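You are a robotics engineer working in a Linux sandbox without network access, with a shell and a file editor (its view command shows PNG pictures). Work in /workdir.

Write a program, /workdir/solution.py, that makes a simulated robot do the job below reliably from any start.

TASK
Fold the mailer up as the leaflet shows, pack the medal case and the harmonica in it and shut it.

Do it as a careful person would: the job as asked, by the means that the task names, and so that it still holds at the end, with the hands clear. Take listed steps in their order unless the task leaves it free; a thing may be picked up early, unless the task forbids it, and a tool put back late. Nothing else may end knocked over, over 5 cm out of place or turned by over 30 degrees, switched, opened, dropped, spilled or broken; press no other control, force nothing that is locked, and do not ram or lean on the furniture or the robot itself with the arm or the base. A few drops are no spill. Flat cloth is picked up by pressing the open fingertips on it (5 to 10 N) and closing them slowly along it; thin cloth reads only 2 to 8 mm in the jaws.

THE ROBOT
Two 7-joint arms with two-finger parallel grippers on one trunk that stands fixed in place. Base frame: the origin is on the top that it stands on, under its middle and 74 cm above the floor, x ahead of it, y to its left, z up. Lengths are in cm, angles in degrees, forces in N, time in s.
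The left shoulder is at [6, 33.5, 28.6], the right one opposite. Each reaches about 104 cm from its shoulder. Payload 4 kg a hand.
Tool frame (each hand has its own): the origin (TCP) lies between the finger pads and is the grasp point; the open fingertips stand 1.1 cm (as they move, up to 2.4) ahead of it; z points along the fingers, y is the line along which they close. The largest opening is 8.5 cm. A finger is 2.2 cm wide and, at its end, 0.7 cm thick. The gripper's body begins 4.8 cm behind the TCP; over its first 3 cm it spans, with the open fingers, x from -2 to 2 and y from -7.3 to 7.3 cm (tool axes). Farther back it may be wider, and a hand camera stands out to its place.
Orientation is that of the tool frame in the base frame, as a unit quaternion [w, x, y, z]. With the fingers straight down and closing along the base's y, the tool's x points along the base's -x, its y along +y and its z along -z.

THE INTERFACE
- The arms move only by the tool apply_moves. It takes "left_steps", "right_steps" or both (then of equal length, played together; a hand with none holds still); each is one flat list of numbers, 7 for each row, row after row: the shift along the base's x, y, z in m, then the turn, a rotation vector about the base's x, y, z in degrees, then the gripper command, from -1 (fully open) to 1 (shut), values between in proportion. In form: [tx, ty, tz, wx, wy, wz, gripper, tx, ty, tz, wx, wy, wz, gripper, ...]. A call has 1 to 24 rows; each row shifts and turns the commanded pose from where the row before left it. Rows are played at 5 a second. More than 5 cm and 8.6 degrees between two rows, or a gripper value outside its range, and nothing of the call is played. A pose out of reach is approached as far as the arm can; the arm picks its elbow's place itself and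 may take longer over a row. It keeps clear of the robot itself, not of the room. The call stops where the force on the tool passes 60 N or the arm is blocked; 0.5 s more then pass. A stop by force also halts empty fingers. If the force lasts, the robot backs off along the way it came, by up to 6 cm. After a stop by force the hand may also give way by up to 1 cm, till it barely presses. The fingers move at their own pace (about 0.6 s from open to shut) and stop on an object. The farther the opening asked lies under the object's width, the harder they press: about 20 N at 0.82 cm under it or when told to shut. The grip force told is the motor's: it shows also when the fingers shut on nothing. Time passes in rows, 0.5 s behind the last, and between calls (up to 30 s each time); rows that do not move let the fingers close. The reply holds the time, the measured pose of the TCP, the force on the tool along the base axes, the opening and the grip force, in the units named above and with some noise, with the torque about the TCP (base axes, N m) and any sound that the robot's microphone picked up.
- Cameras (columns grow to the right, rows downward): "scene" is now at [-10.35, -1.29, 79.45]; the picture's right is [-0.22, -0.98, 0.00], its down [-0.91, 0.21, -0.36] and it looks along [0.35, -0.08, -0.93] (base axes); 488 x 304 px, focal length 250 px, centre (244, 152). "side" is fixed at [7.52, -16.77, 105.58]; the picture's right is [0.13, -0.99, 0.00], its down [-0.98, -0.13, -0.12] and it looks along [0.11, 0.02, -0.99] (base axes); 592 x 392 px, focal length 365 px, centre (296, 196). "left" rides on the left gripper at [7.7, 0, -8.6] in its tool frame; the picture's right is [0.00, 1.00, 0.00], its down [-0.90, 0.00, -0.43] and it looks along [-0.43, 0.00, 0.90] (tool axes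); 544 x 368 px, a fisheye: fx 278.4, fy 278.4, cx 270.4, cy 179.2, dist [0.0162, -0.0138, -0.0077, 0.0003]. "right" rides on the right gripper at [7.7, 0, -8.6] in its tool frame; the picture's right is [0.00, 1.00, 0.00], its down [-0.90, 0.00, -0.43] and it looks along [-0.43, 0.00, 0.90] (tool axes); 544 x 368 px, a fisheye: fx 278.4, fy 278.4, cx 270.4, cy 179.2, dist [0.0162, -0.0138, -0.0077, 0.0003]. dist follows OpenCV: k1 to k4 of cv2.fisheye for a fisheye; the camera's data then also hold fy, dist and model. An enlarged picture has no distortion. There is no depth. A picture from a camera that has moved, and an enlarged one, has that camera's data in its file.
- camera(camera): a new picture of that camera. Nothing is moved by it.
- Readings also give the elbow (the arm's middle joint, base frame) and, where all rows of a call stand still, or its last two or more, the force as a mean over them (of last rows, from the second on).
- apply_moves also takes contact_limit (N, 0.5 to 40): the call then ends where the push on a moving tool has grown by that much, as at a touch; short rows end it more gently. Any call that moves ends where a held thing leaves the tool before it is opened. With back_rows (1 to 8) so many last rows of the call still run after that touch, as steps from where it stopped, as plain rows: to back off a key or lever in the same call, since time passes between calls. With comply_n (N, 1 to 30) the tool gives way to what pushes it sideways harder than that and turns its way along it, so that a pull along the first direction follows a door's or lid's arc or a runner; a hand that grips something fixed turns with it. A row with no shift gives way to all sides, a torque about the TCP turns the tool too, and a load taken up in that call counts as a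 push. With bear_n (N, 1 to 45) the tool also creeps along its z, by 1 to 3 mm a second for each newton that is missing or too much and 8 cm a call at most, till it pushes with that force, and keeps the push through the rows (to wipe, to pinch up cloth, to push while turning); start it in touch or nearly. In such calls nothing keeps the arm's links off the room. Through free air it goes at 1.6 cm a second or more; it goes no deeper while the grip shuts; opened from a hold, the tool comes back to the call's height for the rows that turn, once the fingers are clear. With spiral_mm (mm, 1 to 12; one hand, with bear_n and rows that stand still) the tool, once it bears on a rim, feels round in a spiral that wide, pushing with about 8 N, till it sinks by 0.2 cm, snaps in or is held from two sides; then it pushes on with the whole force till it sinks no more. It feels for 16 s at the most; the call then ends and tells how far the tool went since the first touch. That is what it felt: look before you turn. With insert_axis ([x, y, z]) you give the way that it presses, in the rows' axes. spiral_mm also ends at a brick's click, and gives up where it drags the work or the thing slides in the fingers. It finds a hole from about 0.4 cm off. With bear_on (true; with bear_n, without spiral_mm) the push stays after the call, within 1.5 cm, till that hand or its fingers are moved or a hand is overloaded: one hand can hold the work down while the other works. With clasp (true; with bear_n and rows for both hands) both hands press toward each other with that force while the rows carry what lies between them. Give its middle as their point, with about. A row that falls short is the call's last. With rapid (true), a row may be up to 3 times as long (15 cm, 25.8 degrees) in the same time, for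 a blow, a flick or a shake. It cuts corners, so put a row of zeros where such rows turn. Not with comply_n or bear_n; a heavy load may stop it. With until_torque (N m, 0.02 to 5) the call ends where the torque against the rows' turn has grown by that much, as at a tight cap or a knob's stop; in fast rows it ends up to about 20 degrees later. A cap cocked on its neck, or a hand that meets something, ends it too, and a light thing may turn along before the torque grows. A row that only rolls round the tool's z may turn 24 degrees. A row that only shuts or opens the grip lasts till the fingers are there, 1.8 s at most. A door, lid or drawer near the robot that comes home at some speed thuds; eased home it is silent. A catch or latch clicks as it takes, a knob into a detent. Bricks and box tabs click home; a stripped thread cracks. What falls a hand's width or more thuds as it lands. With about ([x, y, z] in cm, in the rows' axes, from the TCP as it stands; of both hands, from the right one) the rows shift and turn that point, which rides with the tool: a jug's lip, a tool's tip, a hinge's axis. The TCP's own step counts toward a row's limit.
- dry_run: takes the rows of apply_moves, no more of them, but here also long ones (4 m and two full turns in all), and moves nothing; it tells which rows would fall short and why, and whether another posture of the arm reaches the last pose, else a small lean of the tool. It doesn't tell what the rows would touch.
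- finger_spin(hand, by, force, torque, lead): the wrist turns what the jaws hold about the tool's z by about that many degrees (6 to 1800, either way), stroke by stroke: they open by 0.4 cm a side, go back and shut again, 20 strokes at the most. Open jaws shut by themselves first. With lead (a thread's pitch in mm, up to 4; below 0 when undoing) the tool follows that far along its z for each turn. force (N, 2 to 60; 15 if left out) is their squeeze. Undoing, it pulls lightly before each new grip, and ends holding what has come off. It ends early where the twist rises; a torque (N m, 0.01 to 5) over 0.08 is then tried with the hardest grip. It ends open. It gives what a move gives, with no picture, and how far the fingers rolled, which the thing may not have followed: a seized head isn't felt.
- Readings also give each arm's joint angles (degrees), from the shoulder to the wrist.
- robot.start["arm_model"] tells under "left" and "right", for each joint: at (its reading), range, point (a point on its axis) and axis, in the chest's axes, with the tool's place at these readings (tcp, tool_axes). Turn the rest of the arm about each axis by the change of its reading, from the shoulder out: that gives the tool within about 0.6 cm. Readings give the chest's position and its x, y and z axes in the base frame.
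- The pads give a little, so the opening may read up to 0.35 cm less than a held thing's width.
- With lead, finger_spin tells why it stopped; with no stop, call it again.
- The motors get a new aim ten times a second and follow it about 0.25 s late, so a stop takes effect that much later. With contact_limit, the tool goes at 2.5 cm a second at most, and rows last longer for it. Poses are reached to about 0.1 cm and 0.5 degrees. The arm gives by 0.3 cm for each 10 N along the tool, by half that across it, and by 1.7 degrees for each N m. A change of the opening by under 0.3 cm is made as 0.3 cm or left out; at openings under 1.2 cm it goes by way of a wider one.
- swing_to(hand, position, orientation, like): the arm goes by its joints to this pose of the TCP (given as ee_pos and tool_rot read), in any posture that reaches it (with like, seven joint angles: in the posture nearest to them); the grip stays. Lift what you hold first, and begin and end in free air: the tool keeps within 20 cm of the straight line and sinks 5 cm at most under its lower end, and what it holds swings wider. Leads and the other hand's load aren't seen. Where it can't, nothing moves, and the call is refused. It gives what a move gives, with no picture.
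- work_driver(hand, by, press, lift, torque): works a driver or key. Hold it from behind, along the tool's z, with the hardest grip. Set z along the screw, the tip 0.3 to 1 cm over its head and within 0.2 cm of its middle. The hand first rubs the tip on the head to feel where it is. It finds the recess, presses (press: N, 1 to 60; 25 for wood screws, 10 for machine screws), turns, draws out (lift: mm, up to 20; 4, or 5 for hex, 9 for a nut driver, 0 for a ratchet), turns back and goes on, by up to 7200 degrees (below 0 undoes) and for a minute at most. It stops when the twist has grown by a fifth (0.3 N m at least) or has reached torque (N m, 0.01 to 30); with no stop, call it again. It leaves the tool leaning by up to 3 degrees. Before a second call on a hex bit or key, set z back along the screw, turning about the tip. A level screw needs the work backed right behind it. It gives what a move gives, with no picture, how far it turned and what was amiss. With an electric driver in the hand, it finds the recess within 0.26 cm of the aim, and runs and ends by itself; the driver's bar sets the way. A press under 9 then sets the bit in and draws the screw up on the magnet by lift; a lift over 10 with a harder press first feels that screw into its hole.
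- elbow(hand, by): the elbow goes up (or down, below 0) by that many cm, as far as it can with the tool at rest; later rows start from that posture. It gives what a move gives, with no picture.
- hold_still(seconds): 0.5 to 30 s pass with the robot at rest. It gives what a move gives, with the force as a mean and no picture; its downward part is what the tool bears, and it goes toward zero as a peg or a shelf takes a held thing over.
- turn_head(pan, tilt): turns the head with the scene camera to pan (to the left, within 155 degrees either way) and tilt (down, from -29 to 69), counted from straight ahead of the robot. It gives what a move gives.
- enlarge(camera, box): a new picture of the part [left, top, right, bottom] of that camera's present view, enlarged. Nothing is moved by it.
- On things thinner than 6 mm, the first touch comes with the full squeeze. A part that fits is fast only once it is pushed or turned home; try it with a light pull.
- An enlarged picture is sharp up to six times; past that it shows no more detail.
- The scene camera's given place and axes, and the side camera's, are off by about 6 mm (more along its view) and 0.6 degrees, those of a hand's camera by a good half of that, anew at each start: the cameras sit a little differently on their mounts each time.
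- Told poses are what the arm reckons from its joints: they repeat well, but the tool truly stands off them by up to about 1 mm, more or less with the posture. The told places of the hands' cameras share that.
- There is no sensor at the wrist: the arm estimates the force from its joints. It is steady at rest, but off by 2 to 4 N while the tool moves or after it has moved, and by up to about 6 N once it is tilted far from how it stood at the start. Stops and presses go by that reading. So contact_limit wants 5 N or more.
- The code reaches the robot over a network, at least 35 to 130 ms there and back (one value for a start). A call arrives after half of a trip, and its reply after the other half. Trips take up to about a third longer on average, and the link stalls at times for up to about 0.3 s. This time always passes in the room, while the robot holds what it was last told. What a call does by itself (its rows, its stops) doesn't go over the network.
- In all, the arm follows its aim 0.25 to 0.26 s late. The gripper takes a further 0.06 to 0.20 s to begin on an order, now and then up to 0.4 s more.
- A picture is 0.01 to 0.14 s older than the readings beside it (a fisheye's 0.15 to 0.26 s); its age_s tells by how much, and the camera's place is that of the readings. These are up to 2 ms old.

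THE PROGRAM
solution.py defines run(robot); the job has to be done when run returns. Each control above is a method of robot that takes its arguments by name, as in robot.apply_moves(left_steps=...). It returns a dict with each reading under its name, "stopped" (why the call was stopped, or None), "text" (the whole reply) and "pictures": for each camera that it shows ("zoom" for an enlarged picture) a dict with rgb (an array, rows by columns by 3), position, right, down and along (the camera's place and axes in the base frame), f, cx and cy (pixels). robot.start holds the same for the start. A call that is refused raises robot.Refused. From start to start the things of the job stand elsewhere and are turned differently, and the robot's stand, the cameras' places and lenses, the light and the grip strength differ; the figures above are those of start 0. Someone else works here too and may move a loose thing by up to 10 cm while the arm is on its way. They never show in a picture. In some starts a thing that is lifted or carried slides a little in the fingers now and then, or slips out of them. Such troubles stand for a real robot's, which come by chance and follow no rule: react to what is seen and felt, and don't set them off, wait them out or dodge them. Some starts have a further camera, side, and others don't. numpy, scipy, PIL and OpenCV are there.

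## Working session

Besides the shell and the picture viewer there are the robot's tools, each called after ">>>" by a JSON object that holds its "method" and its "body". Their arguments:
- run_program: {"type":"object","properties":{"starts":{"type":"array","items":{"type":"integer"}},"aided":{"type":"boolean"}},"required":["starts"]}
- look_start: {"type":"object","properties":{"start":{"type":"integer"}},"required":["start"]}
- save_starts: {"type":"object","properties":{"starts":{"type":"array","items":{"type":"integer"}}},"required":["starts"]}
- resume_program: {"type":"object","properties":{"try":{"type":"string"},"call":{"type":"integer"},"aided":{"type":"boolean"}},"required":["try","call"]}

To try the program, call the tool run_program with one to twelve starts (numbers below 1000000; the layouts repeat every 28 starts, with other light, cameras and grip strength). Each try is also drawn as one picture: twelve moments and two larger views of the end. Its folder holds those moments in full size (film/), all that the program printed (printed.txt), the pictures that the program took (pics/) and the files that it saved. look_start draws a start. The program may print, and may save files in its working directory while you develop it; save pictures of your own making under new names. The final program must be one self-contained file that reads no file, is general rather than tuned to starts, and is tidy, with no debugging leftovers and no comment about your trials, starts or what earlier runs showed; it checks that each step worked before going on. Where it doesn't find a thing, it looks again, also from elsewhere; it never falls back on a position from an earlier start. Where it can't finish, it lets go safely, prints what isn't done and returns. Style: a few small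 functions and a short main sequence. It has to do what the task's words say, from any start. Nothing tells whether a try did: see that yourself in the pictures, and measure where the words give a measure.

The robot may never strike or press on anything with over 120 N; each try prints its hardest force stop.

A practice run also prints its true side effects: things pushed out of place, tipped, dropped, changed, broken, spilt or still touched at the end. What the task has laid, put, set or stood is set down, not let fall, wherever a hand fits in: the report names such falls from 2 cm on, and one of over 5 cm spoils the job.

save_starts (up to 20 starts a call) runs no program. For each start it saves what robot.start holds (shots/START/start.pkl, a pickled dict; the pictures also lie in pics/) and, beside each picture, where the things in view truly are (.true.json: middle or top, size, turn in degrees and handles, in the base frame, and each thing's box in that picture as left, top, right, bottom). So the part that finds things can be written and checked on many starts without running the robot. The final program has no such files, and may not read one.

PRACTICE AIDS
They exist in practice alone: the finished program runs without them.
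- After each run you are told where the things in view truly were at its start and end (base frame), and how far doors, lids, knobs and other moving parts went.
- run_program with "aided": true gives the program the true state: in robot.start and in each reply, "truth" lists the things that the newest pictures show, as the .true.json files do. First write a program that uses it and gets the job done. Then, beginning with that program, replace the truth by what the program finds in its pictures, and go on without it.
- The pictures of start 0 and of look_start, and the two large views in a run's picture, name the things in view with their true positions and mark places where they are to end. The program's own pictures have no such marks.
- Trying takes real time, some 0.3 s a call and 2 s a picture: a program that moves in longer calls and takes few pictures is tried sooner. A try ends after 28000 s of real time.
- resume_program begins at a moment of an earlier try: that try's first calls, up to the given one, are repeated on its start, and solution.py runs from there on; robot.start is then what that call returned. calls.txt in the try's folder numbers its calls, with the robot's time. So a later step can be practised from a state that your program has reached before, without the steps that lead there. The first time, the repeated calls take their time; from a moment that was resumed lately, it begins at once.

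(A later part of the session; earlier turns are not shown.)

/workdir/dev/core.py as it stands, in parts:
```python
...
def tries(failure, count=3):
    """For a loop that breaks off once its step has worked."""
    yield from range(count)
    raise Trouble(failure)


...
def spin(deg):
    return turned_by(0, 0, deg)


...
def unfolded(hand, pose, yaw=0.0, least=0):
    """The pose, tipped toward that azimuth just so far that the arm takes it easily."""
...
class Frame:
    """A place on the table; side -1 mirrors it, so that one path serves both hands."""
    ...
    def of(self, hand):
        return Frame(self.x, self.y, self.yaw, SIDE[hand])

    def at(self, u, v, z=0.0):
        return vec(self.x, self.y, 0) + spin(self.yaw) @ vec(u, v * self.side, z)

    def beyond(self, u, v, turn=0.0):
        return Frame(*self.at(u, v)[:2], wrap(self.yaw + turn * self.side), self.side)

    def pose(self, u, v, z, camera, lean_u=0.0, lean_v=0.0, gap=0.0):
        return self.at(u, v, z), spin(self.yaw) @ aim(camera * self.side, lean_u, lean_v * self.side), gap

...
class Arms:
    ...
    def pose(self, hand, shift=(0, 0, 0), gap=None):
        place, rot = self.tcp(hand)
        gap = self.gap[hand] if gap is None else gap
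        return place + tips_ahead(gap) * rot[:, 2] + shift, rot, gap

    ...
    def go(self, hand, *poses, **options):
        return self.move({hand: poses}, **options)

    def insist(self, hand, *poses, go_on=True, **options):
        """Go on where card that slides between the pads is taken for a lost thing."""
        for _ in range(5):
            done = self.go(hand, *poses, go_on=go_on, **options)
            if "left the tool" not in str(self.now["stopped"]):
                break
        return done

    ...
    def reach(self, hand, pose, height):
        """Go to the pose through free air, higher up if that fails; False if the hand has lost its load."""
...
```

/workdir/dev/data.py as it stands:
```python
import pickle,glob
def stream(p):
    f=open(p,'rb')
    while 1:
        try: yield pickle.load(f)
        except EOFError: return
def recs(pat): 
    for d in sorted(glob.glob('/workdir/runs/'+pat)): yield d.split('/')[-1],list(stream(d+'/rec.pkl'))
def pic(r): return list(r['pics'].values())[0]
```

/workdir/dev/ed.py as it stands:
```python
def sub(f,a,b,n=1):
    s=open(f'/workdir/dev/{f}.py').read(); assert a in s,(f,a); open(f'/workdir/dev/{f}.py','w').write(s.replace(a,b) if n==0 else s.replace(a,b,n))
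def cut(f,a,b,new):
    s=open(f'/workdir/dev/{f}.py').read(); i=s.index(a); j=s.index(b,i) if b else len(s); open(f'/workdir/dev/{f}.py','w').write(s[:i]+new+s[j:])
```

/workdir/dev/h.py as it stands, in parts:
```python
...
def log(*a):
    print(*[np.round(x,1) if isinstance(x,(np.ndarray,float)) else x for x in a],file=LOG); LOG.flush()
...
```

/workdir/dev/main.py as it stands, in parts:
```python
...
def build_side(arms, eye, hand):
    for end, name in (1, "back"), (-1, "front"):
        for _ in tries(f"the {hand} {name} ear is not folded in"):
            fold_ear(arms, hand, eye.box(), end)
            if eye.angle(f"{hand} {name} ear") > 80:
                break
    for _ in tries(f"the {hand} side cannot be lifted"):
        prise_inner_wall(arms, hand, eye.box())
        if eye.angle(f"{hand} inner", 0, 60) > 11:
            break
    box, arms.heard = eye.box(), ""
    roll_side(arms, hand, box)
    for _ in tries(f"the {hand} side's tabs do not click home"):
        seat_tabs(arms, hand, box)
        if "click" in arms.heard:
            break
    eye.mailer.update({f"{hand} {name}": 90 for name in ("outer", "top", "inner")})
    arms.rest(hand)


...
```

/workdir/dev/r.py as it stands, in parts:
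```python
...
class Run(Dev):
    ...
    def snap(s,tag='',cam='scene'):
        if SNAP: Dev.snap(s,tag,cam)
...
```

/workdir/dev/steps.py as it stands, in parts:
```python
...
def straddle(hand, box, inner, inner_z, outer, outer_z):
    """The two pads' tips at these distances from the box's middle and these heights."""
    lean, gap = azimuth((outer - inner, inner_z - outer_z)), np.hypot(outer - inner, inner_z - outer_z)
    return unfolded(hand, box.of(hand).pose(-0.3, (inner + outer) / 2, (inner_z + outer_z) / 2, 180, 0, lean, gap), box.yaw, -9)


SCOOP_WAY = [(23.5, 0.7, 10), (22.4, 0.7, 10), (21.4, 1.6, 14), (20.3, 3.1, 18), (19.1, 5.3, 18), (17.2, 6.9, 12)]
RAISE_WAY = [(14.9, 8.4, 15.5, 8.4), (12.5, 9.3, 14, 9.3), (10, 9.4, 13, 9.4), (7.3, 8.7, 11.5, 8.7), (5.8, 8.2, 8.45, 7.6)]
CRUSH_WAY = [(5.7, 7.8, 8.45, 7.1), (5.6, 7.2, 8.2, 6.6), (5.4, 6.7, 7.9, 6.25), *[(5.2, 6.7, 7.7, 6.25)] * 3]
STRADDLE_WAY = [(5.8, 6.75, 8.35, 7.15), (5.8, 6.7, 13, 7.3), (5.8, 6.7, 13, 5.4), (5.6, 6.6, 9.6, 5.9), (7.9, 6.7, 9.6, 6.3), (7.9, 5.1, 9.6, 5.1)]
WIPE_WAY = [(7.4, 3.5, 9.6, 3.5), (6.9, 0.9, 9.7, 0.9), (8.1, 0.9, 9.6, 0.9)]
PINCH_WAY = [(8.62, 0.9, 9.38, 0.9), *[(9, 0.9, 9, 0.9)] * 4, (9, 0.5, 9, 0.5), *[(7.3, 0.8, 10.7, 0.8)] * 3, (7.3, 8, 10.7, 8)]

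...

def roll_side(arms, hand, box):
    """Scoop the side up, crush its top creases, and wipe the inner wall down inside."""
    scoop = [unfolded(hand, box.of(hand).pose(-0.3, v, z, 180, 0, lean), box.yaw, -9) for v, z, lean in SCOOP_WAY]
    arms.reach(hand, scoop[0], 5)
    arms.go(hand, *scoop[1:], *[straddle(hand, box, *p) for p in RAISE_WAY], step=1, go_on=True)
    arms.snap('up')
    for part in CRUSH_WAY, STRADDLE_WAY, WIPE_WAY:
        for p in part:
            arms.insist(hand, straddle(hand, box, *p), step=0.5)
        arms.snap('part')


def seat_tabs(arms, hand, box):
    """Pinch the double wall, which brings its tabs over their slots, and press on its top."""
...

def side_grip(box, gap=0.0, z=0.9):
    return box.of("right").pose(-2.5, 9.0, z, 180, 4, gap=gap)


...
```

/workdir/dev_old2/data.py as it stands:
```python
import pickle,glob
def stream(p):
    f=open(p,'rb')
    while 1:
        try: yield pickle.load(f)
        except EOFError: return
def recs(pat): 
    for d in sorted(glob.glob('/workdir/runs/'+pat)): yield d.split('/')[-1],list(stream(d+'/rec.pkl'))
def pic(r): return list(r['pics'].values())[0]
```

```bash
cd /workdir; cat runs/113_start70/log.txt | cut -c1-200; cat /tmp/c.out; ls runs/113_start70/pics | head -50
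```

```text
#445 t1150 EYE! do_job x1 (21.5,-2.7,-14.5) err(0.21,0.19,0.5)
#446 t1150 start BW=90 FW=91 LBE=91 LFE=96 LIW=22 LDW=-4 LWT=1 D=1 RBE=90 RFE=90 RIW=93 RDW=1 ROW=90 RWT=88 TF=16 box=(21.3,-2.9,-15.0,0) meda=(5.6,-56.6,1.0,-120.0,0) harm=(19.5,-53.4,1.0,141.0,0)
#451 t1165 scoop LIW=48 LOW=23 LWT=13 box=(21.3,-2.8,-15.0,0)
#453 t1166 (14.9, 8.4, 15.5, 8.4) LIW=56 LOW=35
#455 t1167 (12.5, 9.3, 14, 9.3) LIW=55 LOW=51 LWT=12
#457 t1168 (10, 9.4, 13, 9.4) LIW=56 LOW=65
#459 t1170 (7.3, 8.7, 11.5, 8.7) LIW=63 LOW=80
#461 t1171 (5.8, 8.2, 8.45, 7.6) LIW=62 LOW=90
#463 t1172 (5.7, 7.8, 8.45, 7.1) LIW=64 lF[0,0,9]g2.8
#465 t1173 (5.6, 7.2, 8.2, 6.6) LBE=96 LIW=49 LOW=91 LWT=48 lF[-1,3,11]g2.6
#467 t1174 (5.4, 6.7, 7.9, 6.25) LIW=48 LOW=90 LWT=63 lF[0,0,8]g2.6
#469 t1175 (5.2, 6.7, 7.7, 6.25)  lF[3,-1,7]g2.5
#471 t1176 (5.2, 6.7, 7.7, 6.25)  lF[1,0,8]g2.5
#473 t1177 (5.2, 6.7, 7.7, 6.25)  lF[1,-1,7]g2.5
#475 t1178 (5.8, 6.75, 8.35, 7.15) LIW=50 LOW=82 LWT=53
#477 t1180 (5.8, 6.7, 13, 7.3) LIW=53 LOW=76 lF[1,-2,3]g7.2
#479 t1181 (5.8, 6.7, 13, 5.4) LOW=75 LWT=54
#481 t1183 (5.6, 6.6, 9.6, 5.9) LIW=50 LOW=86 LWT=50
#483 t1184 (7.9, 6.7, 9.6, 6.3) LIW=53 LOW=88 LWT=53 lF[0,-1,5]g1.7
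#486 t1187 (7.9, 5.1, 9.6, 5.1) LBE=92 LFE=92 LIW=58 LOW=89 LWT=92 lF[1,-2,5]g1.6
#488 t1188 (7.4, 3.5, 9.6, 3.5) LBE=90 LFE=90 LIW=60 LWT=98
#490 t1191 (6.9, 0.9, 9.7, 0.9) LIW=65 LWT=97 lF[-1,-4,6]g3.0
#492 t1192 (8.1, 0.9, 9.6, 0.9) LIW=96 LWT=75 lF[-2,-5,7]g1.8
#492 t1192 end  lF[-2,-5,7]g1.8
DONE 1191.7 cpu 4.9
099_start19 353 pick_up      |  0.79   0.5  -0.1   -1 |  0.19   0.3  -0.1   -1 |  0.34   0.5   0.0   -1 |  0.60   0.3  -0.0   -0 |  0.06   0.8   0.2   -2
099_start19 365 put_in       |  0.43  -0.1  -0.1    1 |  0.42  -0.1   0.1   -1 |  0.21   1.1   2.8  -46 | -0.04   0.7   3.5  -36 |  0.23   1.1   2.9  -44
107_start2 515 pick_up      |  0.05   4.0   0.1    1 |  0.26   2.1   0.1  -22 |  0.62   2.9   0.0   -0 |  0.52   2.4   0.1   -1 |  0.33  -2.7 -14.9   33
107_start2 542 pick_up      |  0.39   1.5   0.1   -1 |  0.18   1.4   0.1   -1 |  0.28   0.8   0.2   -3 |  0.45   0.6   0.0    0 |  0.11   1.9  -1.2   22
107_start2 554 lower_into   |  0.25  -0.0  -0.3    4 |  0.31  -0.1   0.2   -2 |  0.26   3.1   0.8  -41 |  0.18   3.0   1.0  -37 |  0.39   3.1   0.8  -42
108_start13 48 pick_up      |  0.66  -0.0   0.6    1 |  0.26  -0.1   0.6   -1 |  0.52  -0.9   0.6    2 |  0.62  -0.9   0.7   -1 |  0.13  -0.8   0.6    2
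108_start13 62 packing_grip |  0.63   0.2   0.8    1 |  0.40   0.1   0.8    1 |  0.54  -0.5   0.2   -2 |  0.63  -0.6   0.3   -1 |  0.44  -0.5   0.3   -3
109_start0 52 pick_up      | -0.37   0.8  -0.0    4 |  0.50   0.5   0.3   -1 |  0.54   0.4  -0.3   -6 |  0.47   0.5  -0.2   -2 | -0.10  -3.4  -0.3   63
109_start0 79 pick_up      | -0.21   0.8   0.1    3 |  0.54   0.5   0.3   -1 |  0.56   0.4  -0.2   -1 |  0.37   0.5  -0.2   -1 |  0.21   0.3  -0.5  -17
109_start0 108 pick_up      | -0.35   0.9  -0.1    4 |  0.50   0.5   0.3   -1 |  0.53   0.4  -0.2   -6 |  0.44   0.5  -0.2   -2 | -0.08  -3.1  -1.3  -80
109_start0 136 pick_up      | -0.22   0.6   0.1    2 |  0.54   0.5   0.4   -1 |  0.56   0.3  -0.2   -1 |  0.36   0.4  -0.1   -1 | -0.08  -3.8  -0.8   79
109_start0 192 pick_up      | -0.35   0.8  -0.1    5 |  0.52   0.5   0.3   -1 |  0.54   0.3  -0.3   -5 |  0.41   0.4  -0.1   -1 | -0.14  -2.9  -1.3  -71
109_start13 47 pick_up      |  0.67  -0.0   0.6   -1 |  0.24   0.1   0.6   -1 |  0.50  -0.9   0.6    2 |  0.61  -0.9   0.6    1 |  0.10  -0.9   0.8    1
109_start13 61 packing_grip |  0.62   0.3   0.7   -0 |  0.31   0.2   0.7    1 |  0.57  -0.5   0.2   -1 |  0.64  -0.5   0.3   -3 |  0.43  -0.4   0.3   -6
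109_start9 45 packing_grip |  0.01   2.7   3.0  -81 |  0.09   3.1   3.5  -66 |  0.11  10.0   8.7  -81 |  0.14  10.1   8.7  -83 |  0.03   9.7   8.5  -78
109_start9 54 pick_up      |  0.45  -0.1  -0.1    0 |  0.28  -1.1  -0.1   -1 |  0.42  -0.3   0.1    3 |  0.49  -0.3  -0.1    4 |  0.29  -0.6   0.1    8
109_start9 60 packing_grip | -0.09  -0.7   2.0   37 |  0.06  -1.1   2.0   37 | -0.11  -4.0  -3.5  -75 | -0.06  -0.9  -1.6  -21 |  0.08  -3.8  -3.2  -80
109_start9 83 pick_up      |  0.48  -0.7  -0.0    0 |  0.18  -1.2   0.2   -7 |  0.57  -2.0   0.0    3 |  0.59  -2.2  -0.0    2 |  0.37  -2.0   0.1    5
109_start9 97 packing_grip |  0.65  -0.1  -0.1    2 |  0.39  -0.5   0.0    1 |  0.46  -1.1   0.1    0 | -0.01  -1.7  -2.4  -50 |  0.31  -1.1   0.1    0
112_start56 57 pick_up      | -0.45   1.3  -0.0    1 |  0.40   0.5   0.1   -1 |  0.53  -0.6  -0.0    2 |  0.59   0.2  -0.2   -1 |  0.22  -0.1   0.5    7
112_start56 73 packing_grip |  0.75   0.3   0.2   -0 |  0.49   0.3   0.2   -0 |  0.64   0.4   0.1    2 |  0.71   0.4  -0.0   -0 |  0.26   0.1   0.5   10
112_start56 403 pick_up      |  0.75   0.2   0.1   -0 |  0.50   0.5   0.2   -1 |  0.58   0.7  -0.1    1 |  0.81   0.8  -0.0    3 |  0.16   0.3  -0.2   -8
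112_start56 415 lower_into   |  0.73  -0.2  -0.3    2 |  0.72  -0.2   0.0   -2 | -0.05  12.5   1.8   80 | -0.05  12.5   1.7   80 | -0.06  12.5   1.8   79
112_start59 530 pick_up      |  0.65   0.4   0.4   -1 |  0.13   0.9   0.4   -2 |  0.35   0.5   0.3   -2 |  0.54   0.5   0.4   -0 |  0.21   2.0   1.3  -26
112_start59 542 lower_into   |  0.39  -0.0  -0.3    3 |  0.42   0.0   0.2   -3 | -0.03   2.7   0.8  -46 | -0.12   2.7   0.9  -40 |  0.17   2.1   0.5  -34
112_start65 55 pick_up      |  0.43  -0.0  -0.1    0 |  0.22  -0.2   0.0   -0 |  0.51  -1.6   0.1    1 |  0.52  -0.5  -0.0    2 |  0.31  -1.5   0.3    4
112_start65 71 packing_grip |  0.23  -0.1  -0.0   -1 |  0.29  -0.2   0.1    0 |  0.49  -1.7   0.1   -4 |  0.49  -0.3  -0.2   -2 |  0.37  -1.7   0.1    1
112_start65 528 pick_up      | -0.09   7.3  -4.2   50 |  0.21   1.0   1.4   -0 |  0.41   1.5   1.0   -0 |  0.51   1.4   0.6    4 |  0.27   1.5   0.7    7
112_start65 559 pick_up      |  0.75   0.1   0.3   -0 |  0.56  -0.3   0.3   -0 |  0.53  -0.3   0.3    0 |  0.71  -0.3   0.1   -3 |  0.25  -0.9  -0.6  -14
112_start65 571 lower_into   |  0.60   0.2   0.0    0 |  0.61   0.2   0.0   -0 |  0.37  -1.5   0.4   28 |  0.02  -2.3   0.9   41 |  0.46  -0.6   0.1    3
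112_start68 68 pick_up      |  0.27  -2.5  -0.0    1 |  0.49  -0.1  -0.0    1 |  0.67   0.0  -0.1    4 |  0.65   0.1  -0.3    1 |  0.35  -0.4  -0.3    7
112_start68 84 packing_grip |  0.85  -0.0   0.3    0 |  0.46  -0.0   0.3    0 |  0.61  -0.4   0.1   -2 |  0.80  -0.3   0.1   -4 |  0.33   0.1   0.8  -12
112_start68 405 pick_up      |  0.75  -0.4   0.1    0 |  0.58  -0.5   0.2    0 |  0.53  -0.5   0.1    1 |  0.73  -0.6  -0.0   -2 |  0.26  -0.5   0.1   14
112_start68 417 lower_into   |  0.68  -0.1  -0.0    2 |  0.69  -0.1  -0.0    2 |  0.46  -3.0  -1.0  -35 | -0.59  -8.0  -5.6  -46 |  0.71  -2.8  -1.0  -36
112_start69 54 pick_up      |  0.72   0.1   0.1   -0 |  0.32   0.2   0.1   -1 |  0.43  -0.4  -0.2   -1 |  0.60  -0.3   0.0   -1 |  0.11  -0.3   0.1   -3
112_start69 68 packing_grip |  0.68  -0.3   0.3    0 |  0.33  -0.2   0.3    0 |  0.56  -1.1  -0.1   -1 |  0.63  -1.0   0.1   -4 |  0.38  -0.9   0.0   -6
112_start69 608 pick_up      |  0.72   0.7  -0.1    0 |  0.51   0.7  -0.1    0 |  0.45   0.6  -0.1   -2 |  0.71   0.6  -0.2    1 |  0.22   0.7  -0.3    0
112_start69 620 lower_into   |  0.54  -0.4   0.5   -4 |  0.56  -0.4   0.4   -2 |  0.11   2.2   0.7  -28 |  0.21   1.0   0.2   -4 |  0.21   2.2   0.7  -31
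112_start70 51 packing_grip |  0.65   1.0  -0.2   -1 |  0.51   1.0  -0.3   -1 |  0.62   1.0   0.2    1 |  0.76   1.1   0.3   -0 |  0.49   1.0   0.3    2
112_start75 402 pick_up      |  0.79   0.2   0.1   -0 |  0.28   0.2   0.1   -8 |  0.62   0.6   0.3   -8 |  0.69   0.4   0.2   -2 |  0.30   0.8   0.7   -7
112_start75 415 lower_into   |  0.40   0.1   0.3   -1 |  0.39   0.2   0.3   -3 | -0.05   2.8   1.1   89 | -0.19   0.0  -2.1   18 |  0.21   2.7  -0.5  -88
112_start76 77 pick_up      | -0.36   3.4   0.2    2 |  0.10   4.0   0.4   43 |  0.63   1.3   0.3    1 |  0.62   1.9   0.2    4 |  0.29   1.2   0.7    5
112_start83 454 pick_up      |  0.72   0.3  -0.1    1 |  0.58   0.1   0.1   -1 |  0.28   0.1  -0.3   -3 |  0.56   0.3  -0.1   -3 |  0.04  -0.0  -0.5   -3
112_start83 466 lower_into   |  0.39   0.1   0.0    2 |  0.39   0.1   0.0    1 |  0.22   2.3  -0.7   46 |  0.03   2.4  -0.7   47 |  0.29   2.3  -0.7   47
502_zoom.json
502_zoom.png
503_zoom.json
503_zoom.png
504_scene.json
504_scene.png
509_scene.json
509_scene.png
511_scene.json
511_scene.png
513_scene.json
513_scene.png
515_scene.json
515_scene.png
517_scene.json
517_scene.png
519_scene.json
519_scene.png
521_scene.json
521_scene.png
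523_scene.json
523_scene.png
525_scene.json
525_scene.png
527_scene.json
527_scene.png
529_scene.json
529_scene.png
531_scene.json
531_scene.png
533_scene.json
533_scene.png
535_scene.json
535_scene.png
537_scene.json
537_scene.png
539_scene.json
539_scene.png
541_scene.json
541_scene.png
544_scene.json
544_scene.png
546_scene.json
546_scene.png
548_scene.json
548_scene.png
550_scene.json
550_scene.png
```

```bash
cd /workdir && cat > dev/x.py <<'E'
RESUME=('112_start70',444); SNAP=True; DV=0.2
def do_job(arms,eye):
    hand='left'; box=eye.box()
    log('felt dv',round((arms.pose("right")[0] - box.at(0, -9)) @ spin(box.yaw)[:, 1],2))
    box=box.beyond(0,DV)
    scoop = [unfolded(hand, box.of(hand).pose(-0.3, v, z, 180, 0, lean), box.yaw, -9) for v, z, lean in SCOOP_WAY]
    arms.reach(hand, scoop[0], 5)
    arms.go(hand, *scoop[1:], *[straddle(hand, box, *p) for p in RAISE_WAY], step=1, go_on=True)
    for p in CRUSH_WAY+STRADDLE_WAY[:-2]:
        arms.insist(hand, straddle(hand, box, *p), step=0.5)
    arms.snap('straddled'); arms.quiet=False
    for k in range(4):
        d=0.3*k
        arms.insist(hand, straddle(hand, box, 7.9-d, 6.7, 9.6-d/2, 6.3), step=0.5); arms.snap('top')
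        ok=arms.insist(hand, straddle(hand, box, 7.9-d, 5.1, 9.6-d/2, 5.1), straddle(hand, box, 7.4-d, 3.5, 9.6-d/2, 3.5), step=0.5, contact_limit=35)
        arms.snap(f'down {ok}')
        if ok: break
    arms.quiet=True
    for p in WIPE_WAY[1:]: arms.insist(hand, straddle(hand, box, *p), step=0.5)
    arms.snap('wiped'); seat_tabs(arms,hand,box)
E
dev/mk model see eye items steps lid main r x
```

```text
(no output)
```

>>> {"method": "resume_program", "body": {"try": "112_start70", "call": 444, "aided": true}}

```text
start 70: the program ran to its end; ended at 1201 s after 37 calls; force stops 0; side effects: kb box is still touched; kb box right side is still touched; kb box right inner is still touched; picture: runs/114_start70/film.png
truly, at the start (base frame, cm): mailer middle [2.1, -15.8, 0.2], turned -85.0 degrees; medal case middle [16.5, 14.1, 1.0], turned -167.0 degrees; mailer inside top [2.5, -15.8, 0.3], turned -85.0 degrees; harmonica middle [19.5, -53.4, 1.0], turned 141.0 degrees; mailer leaflet middle [44.0, 6.0, 13.3], turned -82.0 degrees; mailer tuck flap middle [27.7, -13.5, 0.2], turned to -0.0 degrees (shut 90.0, open 0.0); mailer left lid wing middle [18.5, -3.8, 0.2], turned to 0.0 degrees (shut 90.0, open 0.0); mailer lid middle [19.4, -14.3, 0.2], turned to -0.0 degrees (shut 90.0, open 0.0); laptop drive middle [66.0, 6.0, 6.0], turned 0.0 degrees; mailer left back ear middle [9.7, -3.6, 0.2], turned to 0.0 degrees (shut 90.0, open 0.0); mailer right lid wing middle [20.4, -24.7, 0.2], turned to 0.0 degrees (shut 90.0, open 0.0); laptop drive middle [66.0, 12.0, 6.0], turned 180.0 degrees; mailer back wall middle [10.8, -15.0, 0.2], turned to -0.0 degrees (shut 90.0, open 0.0); wiping dock middle [66.0, -18.0, 3.1], turned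 90.0 degrees; stick holder middle [69.0, 11.0, 1.5], turned 90.0 degrees; dock leaflet middle [46.9, -40.0, 13.3], turned 90.0 degrees
truly, at the end (base frame, cm): mailer middle [21.4, -2.7, 0.2], turned -105.0 degrees; medal case middle [5.6, -56.6, 1.0], turned -120.0 degrees; mailer inside top [21.7, -2.8, 0.3], turned -105.0 degrees; harmonica middle [19.5, -53.4, 1.0], turned 141.0 degrees; mailer right outer wall middle [19.0, -11.8, 3.3], turned to 89.6 degrees (shut 90.0, open 0.0); mailer right inner wall middle [19.2, -11.1, 3.4], turned to 92.8 degrees (shut 90.0, open 0.0); mailer right wall top middle [19.1, -11.4, 6.5], turned to 87.7 degrees (shut 90.0, open 0.0); mailer left wall top middle [23.6, 6.0, 6.5], turned to 80.8 degrees (shut 90.0, open 0.0); mailer left lid wing middle [29.6, 6.0, 12.0], turned to -3.5 degrees (shut 90.0, open 0.0); mailer left inner wall middle [23.5, 5.6, 3.5], turned to 98.5 degrees (shut 90.0, open 0.0); mailer left outer wall middle [23.7, 6.3, 3.3], turned to 89.7 degrees (shut 90.0, open 0.0); mailer left front ear middle [20.6, 6.8, 3.1], turned to 90.0 degrees (shut 90.0, open 0.0); mailer left back ear middle [26.7, 5.2, 3.2], turned to 90.0 degrees (shut 90.0, open 0.0); mailer front wall middle [15.9, -1.3, 3.3], turned to 90.9 degrees (shut 90.0, open 0.0); mailer lid middle [26.8, -4.1, 12.0], turned to 0.7 degrees (shut 90.0, open 0.0); mailer back wall middle [26.8, -4.1, 3.3], turned to 89.6 degrees (shut 90.0, open 0.0)
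truly, parts that move: mailer tuck flap turns from 90 (shut) to 0 (open) degrees: -0 at the start, -0 to 15.9 on the way, 15.9 at the end; mailer left lid wing turns from 90 (shut) to 0 (open) degrees: 0 at the start, -3.6 to 0 on the way, -3.5 at the end; mailer lid turns from 90 (shut) to 0 (open) degrees: -0 at the start, -0 to 0.9 on the way, 0.7 at the end; mailer left back ear turns from 90 (shut) to 0 (open) degrees: 0 at the start, 0 to 96.5 on the way, 90 at the end; mailer right lid wing turns from 90 (shut) to 0 (open) degrees: 0 at the start, 0 to 0.9 on the way, 0.8 at the end; mailer back wall turns from 90 (shut) to 0 (open) degrees: -0 at the start, -0 to 89.7 on the way, 89.6 at the end; mailer right outer wall turns from 90 (shut) to 0 (open) degrees: 89.6 at the start, 89.6 to 89.6 on the way, 89.6 at the end; mailer right inner wall turns from 90 (shut) to 0 (open) degrees: 92.7 at the start, 92.7 to 92.8 on the way, 92.8 at the end
```

```bash
cd /workdir; dev/lg | cut -c1-220
```

```text
#445 t1150 EYE! do_job x1 (21.5,-2.7,-14.5) err(0.21,0.19,0.5)
felt dv -0.2
#461 t1179 straddled BW=90 FW=91 LBE=96 LFE=96 LIW=45 LDW=-4 LOW=85 LWT=56 D=1 RBE=90 RFE=90 RIW=93 RDW=1 ROW=90 RWT=88 TF=16 box=(21.3,-2.8,-15.0,0) meda=(5.6,-56.6,1.0,-120.0,0) harm=(19.5,-53.4,1.0,141.0,0)
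#462 t=1181 l[23.4, 6.1, 6.6] F[0, -2, 4] g1.8 j26,22,-30,141,37,8,105 sw12 e20,27,68
#463 t1181 top LWT=60 lF[0,-2,4]g1.8
#464 t=1183 l[23.4, 5.7, 3.7] F[0, 0, 5] g2.2 j54,27,-12,135,44,18,87 sw7 e18,18,66
#465 t1183 down True LBE=90 LFE=90 LIW=66 LOW=89 LWT=96 lF[0,0,5]g2.2
#468 t1186 wiped LIW=97 LWT=74 lF[-1,-10,3]g1.7
#475 t=1193 l[23.5, 6.4, 0.9] F[0, 0, 0] g3.4 j62,31,-2,137,52,10,80 sw2 e17,14,64 heard: click, click
#479 t1196 pinched LIW=99 LOW=90 LWT=80 box=(21.4,-2.7,-15.0,0)
#481 t1201 seated LIW=98 LWT=81
DONE 1200.7 cpu 4.0
```

```bash
cd /workdir && cat > /tmp/ed1.py <<'E'
exec(open('/workdir/dev/ed.py').read())
sub('steps','''STRADDLE_WAY = [(5.8, 6.75, 8.35, 7.15), (5.8, 6.7, 13, 7.3), (5.8, 6.7, 13, 5.4), (5.6, 6.6, 9.6, 5.9), (7.9, 6.7, 9.6, 6.3), (7.9, 5.1, 9.6, 5.1)]
WIPE_WAY = [(7.4, 3.5, 9.6, 3.5), (6.9, 0.9, 9.7, 0.9), (8.1, 0.9, 9.6, 0.9)]
''','''STRADDLE_WAY = [(5.8, 6.75, 8.35, 7.15), (5.8, 6.7, 13, 7.3), (5.8, 6.7, 13, 5.4), (5.6, 6.5, 9.6, 5.6), (7.9, 6.55, 9.6, 5.9)]
WIPE_WAY = [(7.9, 5.1, 9.6, 5.1), (7.4, 3.5, 9.6, 3.5), (6.9, 0.9, 9.7, 0.9), (8.1, 0.9, 9.6, 0.9)]
''')
cut('steps','def roll_side(','def side_grip(','''def work_wall(arms, hand, box, way):
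    for p in way:
        arms.insist(hand, straddle(hand, box, *p), step=0.5)
    arms.snap('part')


def raise_side(arms, hand, box):
    """Scoop the side up, and crush its top creases over the ears."""
    scoop = [unfolded(hand, box.of(hand).pose(-0.3, v, z, 180, 0, lean), box.yaw, -9) for v, z, lean in SCOOP_WAY]
    arms.reach(hand, scoop[0], 5)
    arms.go(hand, *scoop[1:], *[straddle(hand, box, *p) for p in RAISE_WAY], step=1, go_on=True)
    work_wall(arms, hand, box, CRUSH_WAY)


def roll_inner_wall(arms, hand, box):
    """Straddle the side and wipe its inner wall down; it begins anew where a finger comes down on the top."""
    for _ in tries(f"the {hand} inner wall is not rolled in"):
        work_wall(arms, hand, box, STRADDLE_WAY)
        if arms.insist(hand, *[straddle(hand, box, *p) for p in WIPE_WAY[:2]], step=0.5, contact_limit=38):
            return work_wall(arms, hand, box, WIPE_WAY[2:])


def seat_tabs(arms, hand, box):
    """Pinch the double wall, which brings its tabs over their slots, and press on its top."""
    work_wall(arms, hand, box, PINCH_WAY)
    arms.go(hand, *[straddle(hand, box, 8.9, z, 8.9, z) for z in (8, 8, 8, 8, 6.9, 6.1, 6.1, 6.1, 8.5)], step=0.4, go_on=True)
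    arms.snap('seated')


''')
sub('main','''    box, arms.heard = eye.box(), ""
    roll_side(arms, hand, box)
''','''    box, arms.heard = eye.box(), ""
    if hand == "left":
        box = box.beyond(0, (arms.pose("right")[0] - side_grip(box)[0]) @ spin(box.yaw)[:, 1])
    raise_side(arms, hand, box)
    roll_inner_wall(arms, hand, box)
''')
E
python /tmp/ed1.py; cat dev/ed.py; cat > dev/x.py <<'E'
RESUME=('112_start70',444); SNAP=True
def do_job(arms,eye):
    hand='left'; box=eye.box()
    box=box.beyond(0,(arms.pose("right")[0] - side_grip(box)[0]) @ spin(box.yaw)[:, 1])
    raise_side(arms,hand,box)
    work_wall(arms,hand,box,STRADDLE_WAY[:3]+[(5.6, 6.6, 9.6, 5.9), (7.9, 7, 9.6, 7)]); arms.quiet=False
    ok=arms.insist(hand, *[straddle(hand, box, *p) for p in WIPE_WAY[:2]], step=0.5, contact_limit=38); arms.snap(f'spoilt {ok}')
    roll_inner_wall(arms,hand,box); arms.quiet=True
    seat_tabs(arms,hand,box)
E
dev/mk model see eye items steps lid main r x
```

```text
def sub(f,a,b,n=1):
    s=open(f'/workdir/dev/{f}.py').read(); assert a in s,(f,a); open(f'/workdir/dev/{f}.py','w').write(s.replace(a,b) if n==0 else s.replace(a,b,n))
def cut(f,a,b,new):
    s=open(f'/workdir/dev/{f}.py').read(); i=s.index(a); j=s.index(b,i) if b else len(s); open(f'/workdir/dev/{f}.py','w').write(s[:i]+new+s[j:])
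```

>>> {"method": "resume_program", "body": {"try": "112_start70", "call": 444, "aided": true}}

```text
start 70: the program ran to its end; ended at 1216 s after 44 calls; force stops 1, the hardest at 60 N; side effects: kb box is still touched; kb box right side is still touched; kb box right inner is still touched; kb box left inner is still touched; picture: runs/115_start70/film.png
truly, at the start (base frame, cm): mailer middle [2.1, -15.8, 0.2], turned -85.0 degrees; medal case middle [16.5, 14.1, 1.0], turned -167.0 degrees; mailer inside top [2.5, -15.8, 0.3], turned -85.0 degrees; harmonica middle [19.5, -53.4, 1.0], turned 141.0 degrees; mailer leaflet middle [44.0, 6.0, 13.3], turned -82.0 degrees; mailer tuck flap middle [27.7, -13.5, 0.2], turned to -0.0 degrees (shut 90.0, open 0.0); mailer left lid wing middle [18.5, -3.8, 0.2], turned to 0.0 degrees (shut 90.0, open 0.0); mailer lid middle [19.4, -14.3, 0.2], turned to -0.0 degrees (shut 90.0, open 0.0); laptop drive middle [66.0, 6.0, 6.0], turned 0.0 degrees; mailer left back ear middle [9.7, -3.6, 0.2], turned to 0.0 degrees (shut 90.0, open 0.0); mailer right lid wing middle [20.4, -24.7, 0.2], turned to 0.0 degrees (shut 90.0, open 0.0); laptop drive middle [66.0, 12.0, 6.0], turned 180.0 degrees; mailer back wall middle [10.8, -15.0, 0.2], turned to -0.0 degrees (shut 90.0, open 0.0); wiping dock middle [66.0, -18.0, 3.1], turned 90.0 degrees; stick holder middle [69.0, 11.0, 1.5], turned 90.0 degrees; dock leaflet middle [46.9, -40.0, 13.3], turned 90.0 degrees
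truly, at the end (base frame, cm): mailer middle [21.2, -3.4, 0.2], turned -105.0 degrees; medal case middle [5.6, -56.6, 1.0], turned -120.0 degrees; mailer inside top [21.5, -3.5, 0.3], turned -105.0 degrees; harmonica middle [19.5, -53.4, 1.0], turned 141.0 degrees; mailer right front ear middle [15.8, -11.3, 3.2], turned to 89.5 degrees (shut 90.0, open 0.0); mailer right outer wall middle [18.8, -12.4, 3.3], turned to 90.0 degrees (shut 90.0, open 0.0); mailer right inner wall middle [18.9, -11.8, 3.4], turned to 94.2 degrees (shut 90.0, open 0.0); mailer left inner wall middle [24.1, 7.6, 5.3], turned to 10.7 degrees (shut 90.0, open 0.0); mailer right wall top middle [18.9, -12.1, 6.5], turned to 86.2 degrees (shut 90.0, open 0.0); mailer left front ear middle [20.3, 5.8, 3.2], turned to 96.9 degrees (shut 90.0, open 0.0); mailer left back ear middle [26.5, 4.1, 3.2], turned to 98.6 degrees (shut 90.0, open 0.0); mailer left wall top middle [24.8, 10.5, 3.7], turned to 110.8 degrees (shut 90.0, open 0.0); mailer left outer wall middle [24.2, 8.2, 1.8], turned to 32.1 degrees (shut 90.0, open 0.0); mailer left lid wing middle [29.5, 5.3, 12.0], turned to -3.5 degrees (shut 90.0, open 0.0); mailer front wall middle [15.7, -2.0, 3.3], turned to 90.2 degrees (shut 90.0, open 0.0); mailer lid middle [26.7, -4.9, 12.0], turned to 1.1 degrees (shut 90.0, open 0.0)
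truly, parts that move: mailer tuck flap turns from 90 (shut) to 0 (open) degrees: -0 at the start, -0 to 15.9 on the way, 15.9 at the end; mailer left lid wing turns from 90 (shut) to 0 (open) degrees: 0 at the start, -3.6 to 0 on the way, -3.5 at the end; mailer lid turns from 90 (shut) to 0 (open) degrees: -0 at the start, -0.6 to 1.1 on the way, 1.1 at the end; mailer left back ear turns from 90 (shut) to 0 (open) degrees: 0 at the start, 0 to 113.9 on the way, 98.6 at the end; mailer right lid wing turns from 90 (shut) to 0 (open) degrees: 0 at the start, 0 to 0.9 on the way, 0.8 at the end; mailer back wall turns from 90 (shut) to 0 (open) degrees: -0 at the start, -0 to 89.7 on the way, 89.4 at the end; mailer right outer wall turns from 90 (shut) to 0 (open) degrees: 89.6 at the start, 89.6 to 90.4 on the way, 90 at the end; mailer right inner wall turns from 90 (shut) to 0 (open) degrees: 92.7 at the start, 92.7 to 94.2 on the way, 94.2 at the end
```

```bash
cd /workdir; dev/lg | cut -c1-220
```

```text
#445 t1150 EYE! do_job x1 (21.5,-2.7,-14.5) err(0.21,0.19,0.5)
#457 t1173 part BW=90 FW=91 LBE=95 LFE=96 LIW=46 LDW=-4 LOW=90 LWT=67 D=1 RBE=90 RFE=90 RIW=93 RDW=1 ROW=90 RWT=88 TF=16 box=(21.3,-2.8,-15.0,0) meda=(5.6,-56.6,1.0,-120.0,0) harm=(19.5,-53.4,1.0,141.0,0) lF[-1,0,5]g2.5
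#463 t1180 part LBE=96 LIW=42 LOW=87 LWT=53 lF[1,0,3]g1.7
#464 t=1182 l[23.3, 5.4, 3.7] F[1, 2, 6] g2.1 j56,27,-12,134,44,18,86 sw6 e17,17,66
#465 t1182 spoilt True LBE=91 LFE=91 LIW=59 LOW=89 LWT=98 lF[1,2,6]g2.1
#466 t=1185 l[23.0, 4.7, 6.9] F[3, 9, -3] g2.7 j57,28,-19,123,34,40,92 sw10 e17,17,66
#467 t=1187 l[23.5, 6.2, 7.2] F[-1, -2, 1] g7.3 j53,24,-18,130,37,30,92 sw9 e17,20,67
#468 t=1188 l[23.5, 6.3, 6.3] F[1, 2, 4] g7.3 j41,22,-17,141,42,7,97 sw8 e18,23,68
#469 t=1190 l[23.2, 5.1, 6.7] F[3, 10, 22] g4.3 j41,20,-18,140,41,7,96 sw8 e17,24,68
#470 t=1191 l[23.1, 5.0, 6.9] F[0, -1, 4] g1.7 j18,24,-38,140,40,9,103 sw17 e22,28,67 stopped in row 4 (left hand): the force on the tool passed its limit at 60 N (the readings are from after the stop); the
#471 t1191 part LBE=98 LFE=87 LIW=11 LOW=48 LWT=104 RWT=87 box=(21.3,-2.9,-15.0,0) lF[0,-1,4]g1.7
#472 t=1193 l[23.2, 5.1, 6.6] F[1, 0, 3] g3.0 j44,24,-26,132,42,25,89 sw11 e18,22,67 stopped in row 6 (left hand): touch's line, as far along as the tool got
  ! RETRY the left inner wall is not rolled in
#473 t=1195 l[22.9, 3.9, 7.2] F[0, 0, 1] g2.7 j52,28,-27,123,38,42,88 sw14 e19,18,66
#474 t=1197 l[23.5, 6.2, 7.3] F[0, -1, 2] g7.3 j47,26,-26,130,41,33,88 sw12 e19,20,67
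#475 t=1198 l[23.5, 6.2, 6.3] F[0, 0, 2] g7.3 j37,23,-21,140,49,8,90 sw9 e19,24,67
#476 t=1200 l[23.1, 5.1, 6.5] F[2, 12, 17] g4.3 j40,21,-20,141,49,7,88 sw9 e18,24,68
#478 t=1202 l[23.4, 5.6, 6.6] F[2, 1, 14] g1.8 j0,33,-52,139,46,11,105 sw28 e28,34,64
#479 t1202 part BW=89 FW=90 LBE=96 LFE=98 LIW=15 LOW=43 LWT=102 RIW=94 box=(21.3,-3.1,-15.0,0) lF[2,1,14]g1.8
#480 t=1204 l[23.2, 4.6, 6.7] F[0, -1, 6] g2.1 j37,26,-37,132,51,30,79 sw17 e21,23,66 stopped in row 6 (left hand): touch's line, as far along as the tool got
  ! RETRY the left inner wall is not rolled in
#481 t=1206 l[23.0, 4.1, 7.0] F[2, 0, 1] g2.6 j44,31,-38,123,46,46,80 sw20 e22,18,65
#482 t=1208 l[23.6, 6.4, 7.0] F[0, -2, 1] g7.3 j39,29,-37,130,49,37,80 sw18 e22,21,66
#483 t=1209 l[23.5, 6.3, 6.1] F[1, 0, 3] g7.3 j31,25,-29,140,63,11,76 sw13 e21,25,67
#484 t=1210 l[23.2, 5.4, 6.1] F[5, 12, 18] g4.5 j33,23,-29,140,63,11,73 sw12 e20,24,67
#486 t=1214 l[23.2, 5.4, 6.5] F[-1, -1, 15] g0.9 j-3,35,-56,139,57,12,94 sw31 e30,35,63
#487 t1214 part LBE=100 LFE=101 LOW=36 LWT=105 RWT=86 box=(21.2,-3.4,-15.0,0) lF[-1,-1,15]g0.9
#488 t=1216 l[23.3, 5.5, 6.2] F[0, -1, 3] g1.9 j33,29,-43,132,56,34,74 sw21 e23,23,66 stopped in row 6 (left hand): touch's line, as far along as the tool got
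Trouble: the left inner wall is not rolled in ['run', 'do_job', 'roll_inner_wall', 'tries']
```

```bash
cd /workdir && cat > /tmp/d.py <<'E'
exec(open('/workdir/dev/vt.py').read())
for run,b in (('112_start70',Frame(21.3,-2.9,-15)),('113_start70',Frame(21.3,-2.9,-15)),('112_start59',Frame(21.4,-2.8,-15))):
    print(run); P=list(stream(f'/workdir/runs/{run}/paths.pkl'))
    k=0; last=None
    for n,paths,now,st_,opt,stack in P:
        if 'left' in paths and ('roll_side' in stack or run[:3]=='113'):
            loc=lambda p:np.round(spin(15)@(p[0]-b.at(0,0)),2)
            if last is not None: print(n,'aim',loc(last),'got',loc(now['left']),'diff',np.round(loc(now['left'])-loc(last),2),'gap %.1f'%last[2])
            last=paths['left'][-1]; k+=1
            if k>19: break
E
python /tmp/d.py
```

```text
112_start70
447 aim [-7.98 40.21  5.15] got [-7.91 40.18  5.05] diff [ 0.07 -0.03 -0.1 ] gap 0.0
448 aim [-0.36 23.74  0.78] got [-0.39 23.76  0.81] diff [-0.03  0.02  0.03] gap 0.0
450 aim [-0.21  7.36  8.07] got [-0.15  7.43  8.1 ] diff [0.06 0.07 0.03] gap 2.7
451 aim [-0.21  7.31  7.62] got [-0.15  7.38  7.87] diff [0.06 0.07 0.25] gap 2.8
452 aim [-0.21  7.14  7.07] got [-0.16  7.29  7.37] diff [0.05 0.15 0.3 ] gap 2.7
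453 aim [-0.21  6.89  6.64] got [-0.16  6.92  6.93] diff [0.05 0.03 0.29] gap 2.5
454 aim [-0.21  6.69  6.64] got [-0.17  6.76  6.89] diff [0.04 0.07 0.25] gap 2.5
455 aim [-0.21  6.69  6.64] got [-0.18  6.76  6.88] diff [0.03 0.07 0.24] gap 2.5
456 aim [-0.21  6.69  6.64] got [-0.17  6.71  6.81] diff [0.04 0.02 0.17] gap 2.5
457 aim [-0.21  7.31  7.12] got [-0.24  7.33  7.09] diff [-0.03  0.02 -0.03] gap 2.6
458 aim [-0.23  9.64  7.17] got [-0.24  9.68  7.24] diff [-0.01  0.04  0.07] gap 7.2
459 aim [-0.23  9.64  6.2 ] got [-0.2   9.78  6.34] diff [0.03 0.14 0.14] gap 7.3
460 aim [-0.22  7.84  6.42] got [-0.24  8.31  6.76] diff [-0.02  0.47  0.34] gap 4.1
461 aim [-0.23  8.99  6.63] got [-0.26  9.01  6.79] diff [-0.03  0.02  0.16] gap 1.7
462 aim [-0.23  8.99  5.27] got [-0.25  8.86  6.6 ] diff [-0.02 -0.13  1.33] gap 1.7
463 aim [-0.22  8.74  3.67] got [-0.26  8.75  6.68] diff [-0.04  0.01  3.01] gap 2.2
464 aim [-0.22  8.54  1.07] got [-0.24  8.68  6.7 ] diff [-0.02  0.14  5.63] gap 2.8
113_start70
448 aim [-7.98 40.21  5.15] got [-7.92 40.21  5.12] diff [ 0.06  0.   -0.03] gap 0.0
449 aim [-0.36 23.74  0.78] got [-0.31 23.72  0.72] diff [ 0.05 -0.02 -0.06] gap 0.0
451 aim [-0.3  17.44  6.9 ] got [-0.27 17.48  6.96] diff [0.03 0.04 0.06] gap 0.0
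453 aim [-0.28 15.44  8.57] got [-0.25 15.48  8.62] diff [0.03 0.04 0.05] gap 0.6
455 aim [-0.27 13.49  9.47] got [-0.28 13.48  9.54] diff [-0.01 -0.01  0.07] gap 1.5
457 aim [-0.25 11.74  9.57] got [-0.24 11.73  9.68] diff [ 0.01 -0.01  0.11] gap 3.0
459 aim [-0.23  9.64  8.87] got [-0.22  9.67  8.9 ] diff [0.01 0.03 0.03] gap 4.2
461 aim [-0.21  7.36  8.07] got [-0.19  7.39  8.1 ] diff [0.02 0.03 0.03] gap 2.7
463 aim [-0.21  7.31  7.62] got [-0.17  7.31  7.88] diff [0.04 0.   0.26] gap 2.8
465 aim [-0.21  7.14  7.07] got [-0.15  7.2   7.36] diff [0.06 0.06 0.29] gap 2.7
467 aim [-0.21  6.89  6.64] got [-0.14  6.84  6.89] diff [ 0.07 -0.05  0.25] gap 2.5
469 aim [-0.21  6.69  6.64] got [-0.16  6.69  6.82] diff [0.05 0.   0.18] gap 2.5
471 aim [-0.21  6.69  6.64] got [-0.15  6.68  6.82] diff [ 0.06 -0.01  0.18] gap 2.5
473 aim [-0.21  6.69  6.64] got [-0.16  6.67  6.81] diff [ 0.05 -0.02  0.17] gap 2.5
475 aim [-0.21  7.31  7.12] got [-0.2   7.29  7.18] diff [ 0.01 -0.02  0.06] gap 2.6
477 aim [-0.23  9.64  7.17] got [-0.2   9.65  7.26] diff [0.03 0.01 0.09] gap 7.2
479 aim [-0.23  9.64  6.2 ] got [-0.26  9.63  6.25] diff [-0.03 -0.01  0.05] gap 7.3
481 aim [-0.22  7.84  6.42] got [-0.24  7.91  6.45] diff [-0.02  0.07  0.03] gap 4.1
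483 aim [-0.23  8.99  6.63] got [-0.24  8.99  6.66] diff [-0.01  0.    0.03] gap 1.7
112_start59
447 aim [-8.05 40.08  5.15] got [-7.94 40.04  5.13] diff [ 0.11 -0.04 -0.02] gap 0.0
448 aim [-0.46 23.76  0.79] got [-0.58 23.74  0.86] diff [-0.12 -0.02  0.07] gap 0.0
450 aim [-0.25  7.39  8.07] got [-0.37  7.38  8.12] diff [-0.12 -0.01  0.05] gap 2.7
451 aim [-0.25  7.34  7.62] got [-0.37  7.26  7.86] diff [-0.12 -0.08  0.24] gap 2.8
452 aim [-0.25  7.16  7.07] got [-0.34  7.32  7.32] diff [-0.09  0.16  0.25] gap 2.7
453 aim [-0.25  6.91  6.64] got [-0.34  6.93  6.79] diff [-0.09  0.02  0.15] gap 2.5
454 aim [-0.25  6.71  6.64] got [-0.32  6.77  6.78] diff [-0.07  0.06  0.14] gap 2.5
455 aim [-0.25  6.71  6.64] got [-0.32  6.73  6.78] diff [-0.07  0.02  0.14] gap 2.5
456 aim [-0.25  6.71  6.64] got [-0.32  6.73  6.77] diff [-0.07  0.02  0.13] gap 2.5
457 aim [-0.25  7.34  7.12] got [-0.36  7.32  7.2 ] diff [-0.11 -0.02  0.08] gap 2.6
458 aim [-0.28  9.66  7.17] got [-0.34  9.73  7.17] diff [-0.06  0.07  0.  ] gap 7.2
459 aim [-0.28  9.66  6.2 ] got [-0.37  9.69  6.23] diff [-0.09  0.03  0.03] gap 7.3
460 aim [-0.26  7.86  6.42] got [-0.26  7.92  6.43] diff [0.   0.06 0.01] gap 4.1
461 aim [-0.27  9.01  6.63] got [-0.33  8.98  6.7 ] diff [-0.06 -0.03  0.07] gap 1.7
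462 aim [-0.27  9.01  5.27] got [-0.34  8.98  6.57] diff [-0.07 -0.03  1.3 ] gap 1.7
463 aim [-0.27  9.01  5.27] got [-0.28  8.84  5.32] diff [-0.01 -0.17  0.05] gap 1.7
464 aim [-0.27  8.76  3.67] got [-0.29  8.68  3.56] diff [-0.02 -0.08 -0.11] gap 2.2
465 aim [-0.27  8.56  1.07] got [-0.24  8.27  1.11] diff [ 0.03 -0.29  0.04] gap 2.8
```

```bash
cd /workdir && cat > /tmp/ed1.py <<'E'
exec(open('/workdir/dev/ed.py').read())
cut('steps','STRADDLE_WAY = ','PINCH_WAY = ','''STRADDLE_WAY = [(6, 6.3, 8.4, 7.1), (6.4, 6.2, 13, 7.3), (6.4, 6.2, 13, 5.2)]
CATCH_WAY = [(8, 10, 10, 10), (10.3, 9, 16.5, 8), (10.3, 7.2, 16.5, 3.4), (7.4, 7.2, 11.6, 4.9)]
WIPE_WAY = [(6.4, 6.2, 9.6, 5.6), (7.9, 6.45, 9.6, 5.95), (7.9, 5.1, 9.6, 5.1), (7.4, 3.5, 9.6, 3.5), (6.9, 0.9, 9.7, 0.9), (8.1, 0.9, 9.6, 0.9)]
''')
cut('steps','def roll_inner_wall(','def seat_tabs(','''def roll_inner_wall(arms, hand, box):
    """Straddle the side and wipe its inner wall down; if a finger comes down on its top, the side is caught anew."""
    for attempt in tries(f"the {hand} inner wall is not rolled in"):
        work_wall(arms, hand, box, (CATCH_WAY if attempt else STRADDLE_WAY) + WIPE_WAY[:2])
        if arms.insist(hand, *[straddle(hand, box, *p) for p in WIPE_WAY[2:4]], step=0.5, contact_limit=38):
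            return work_wall(arms, hand, box, WIPE_WAY[4:])


''')
E
python /tmp/ed1.py; cat > dev/x.py <<'E'
RESUME=('112_start70',444); SNAP=True
def do_job(arms,eye):
    hand='left'; box=eye.box()
    box=box.beyond(0,(arms.pose("right")[0] - side_grip(box)[0]) @ spin(box.yaw)[:, 1])
    raise_side(arms,hand,box); arms.quiet=False
    for p in STRADDLE_WAY+WIPE_WAY[:2]+CATCH_WAY+WIPE_WAY[:2]: work_wall(arms,hand,box,[p])
    ok=arms.insist(hand, *[straddle(hand, box, *p) for p in WIPE_WAY[2:4]], step=0.5, contact_limit=38); arms.snap(f'down {ok}')
    arms.quiet=True; work_wall(arms, hand, box, WIPE_WAY[4:])
    seat_tabs(arms,hand,box)
E
dev/mk model see eye items steps lid main r x
```

```text
(no output)
```

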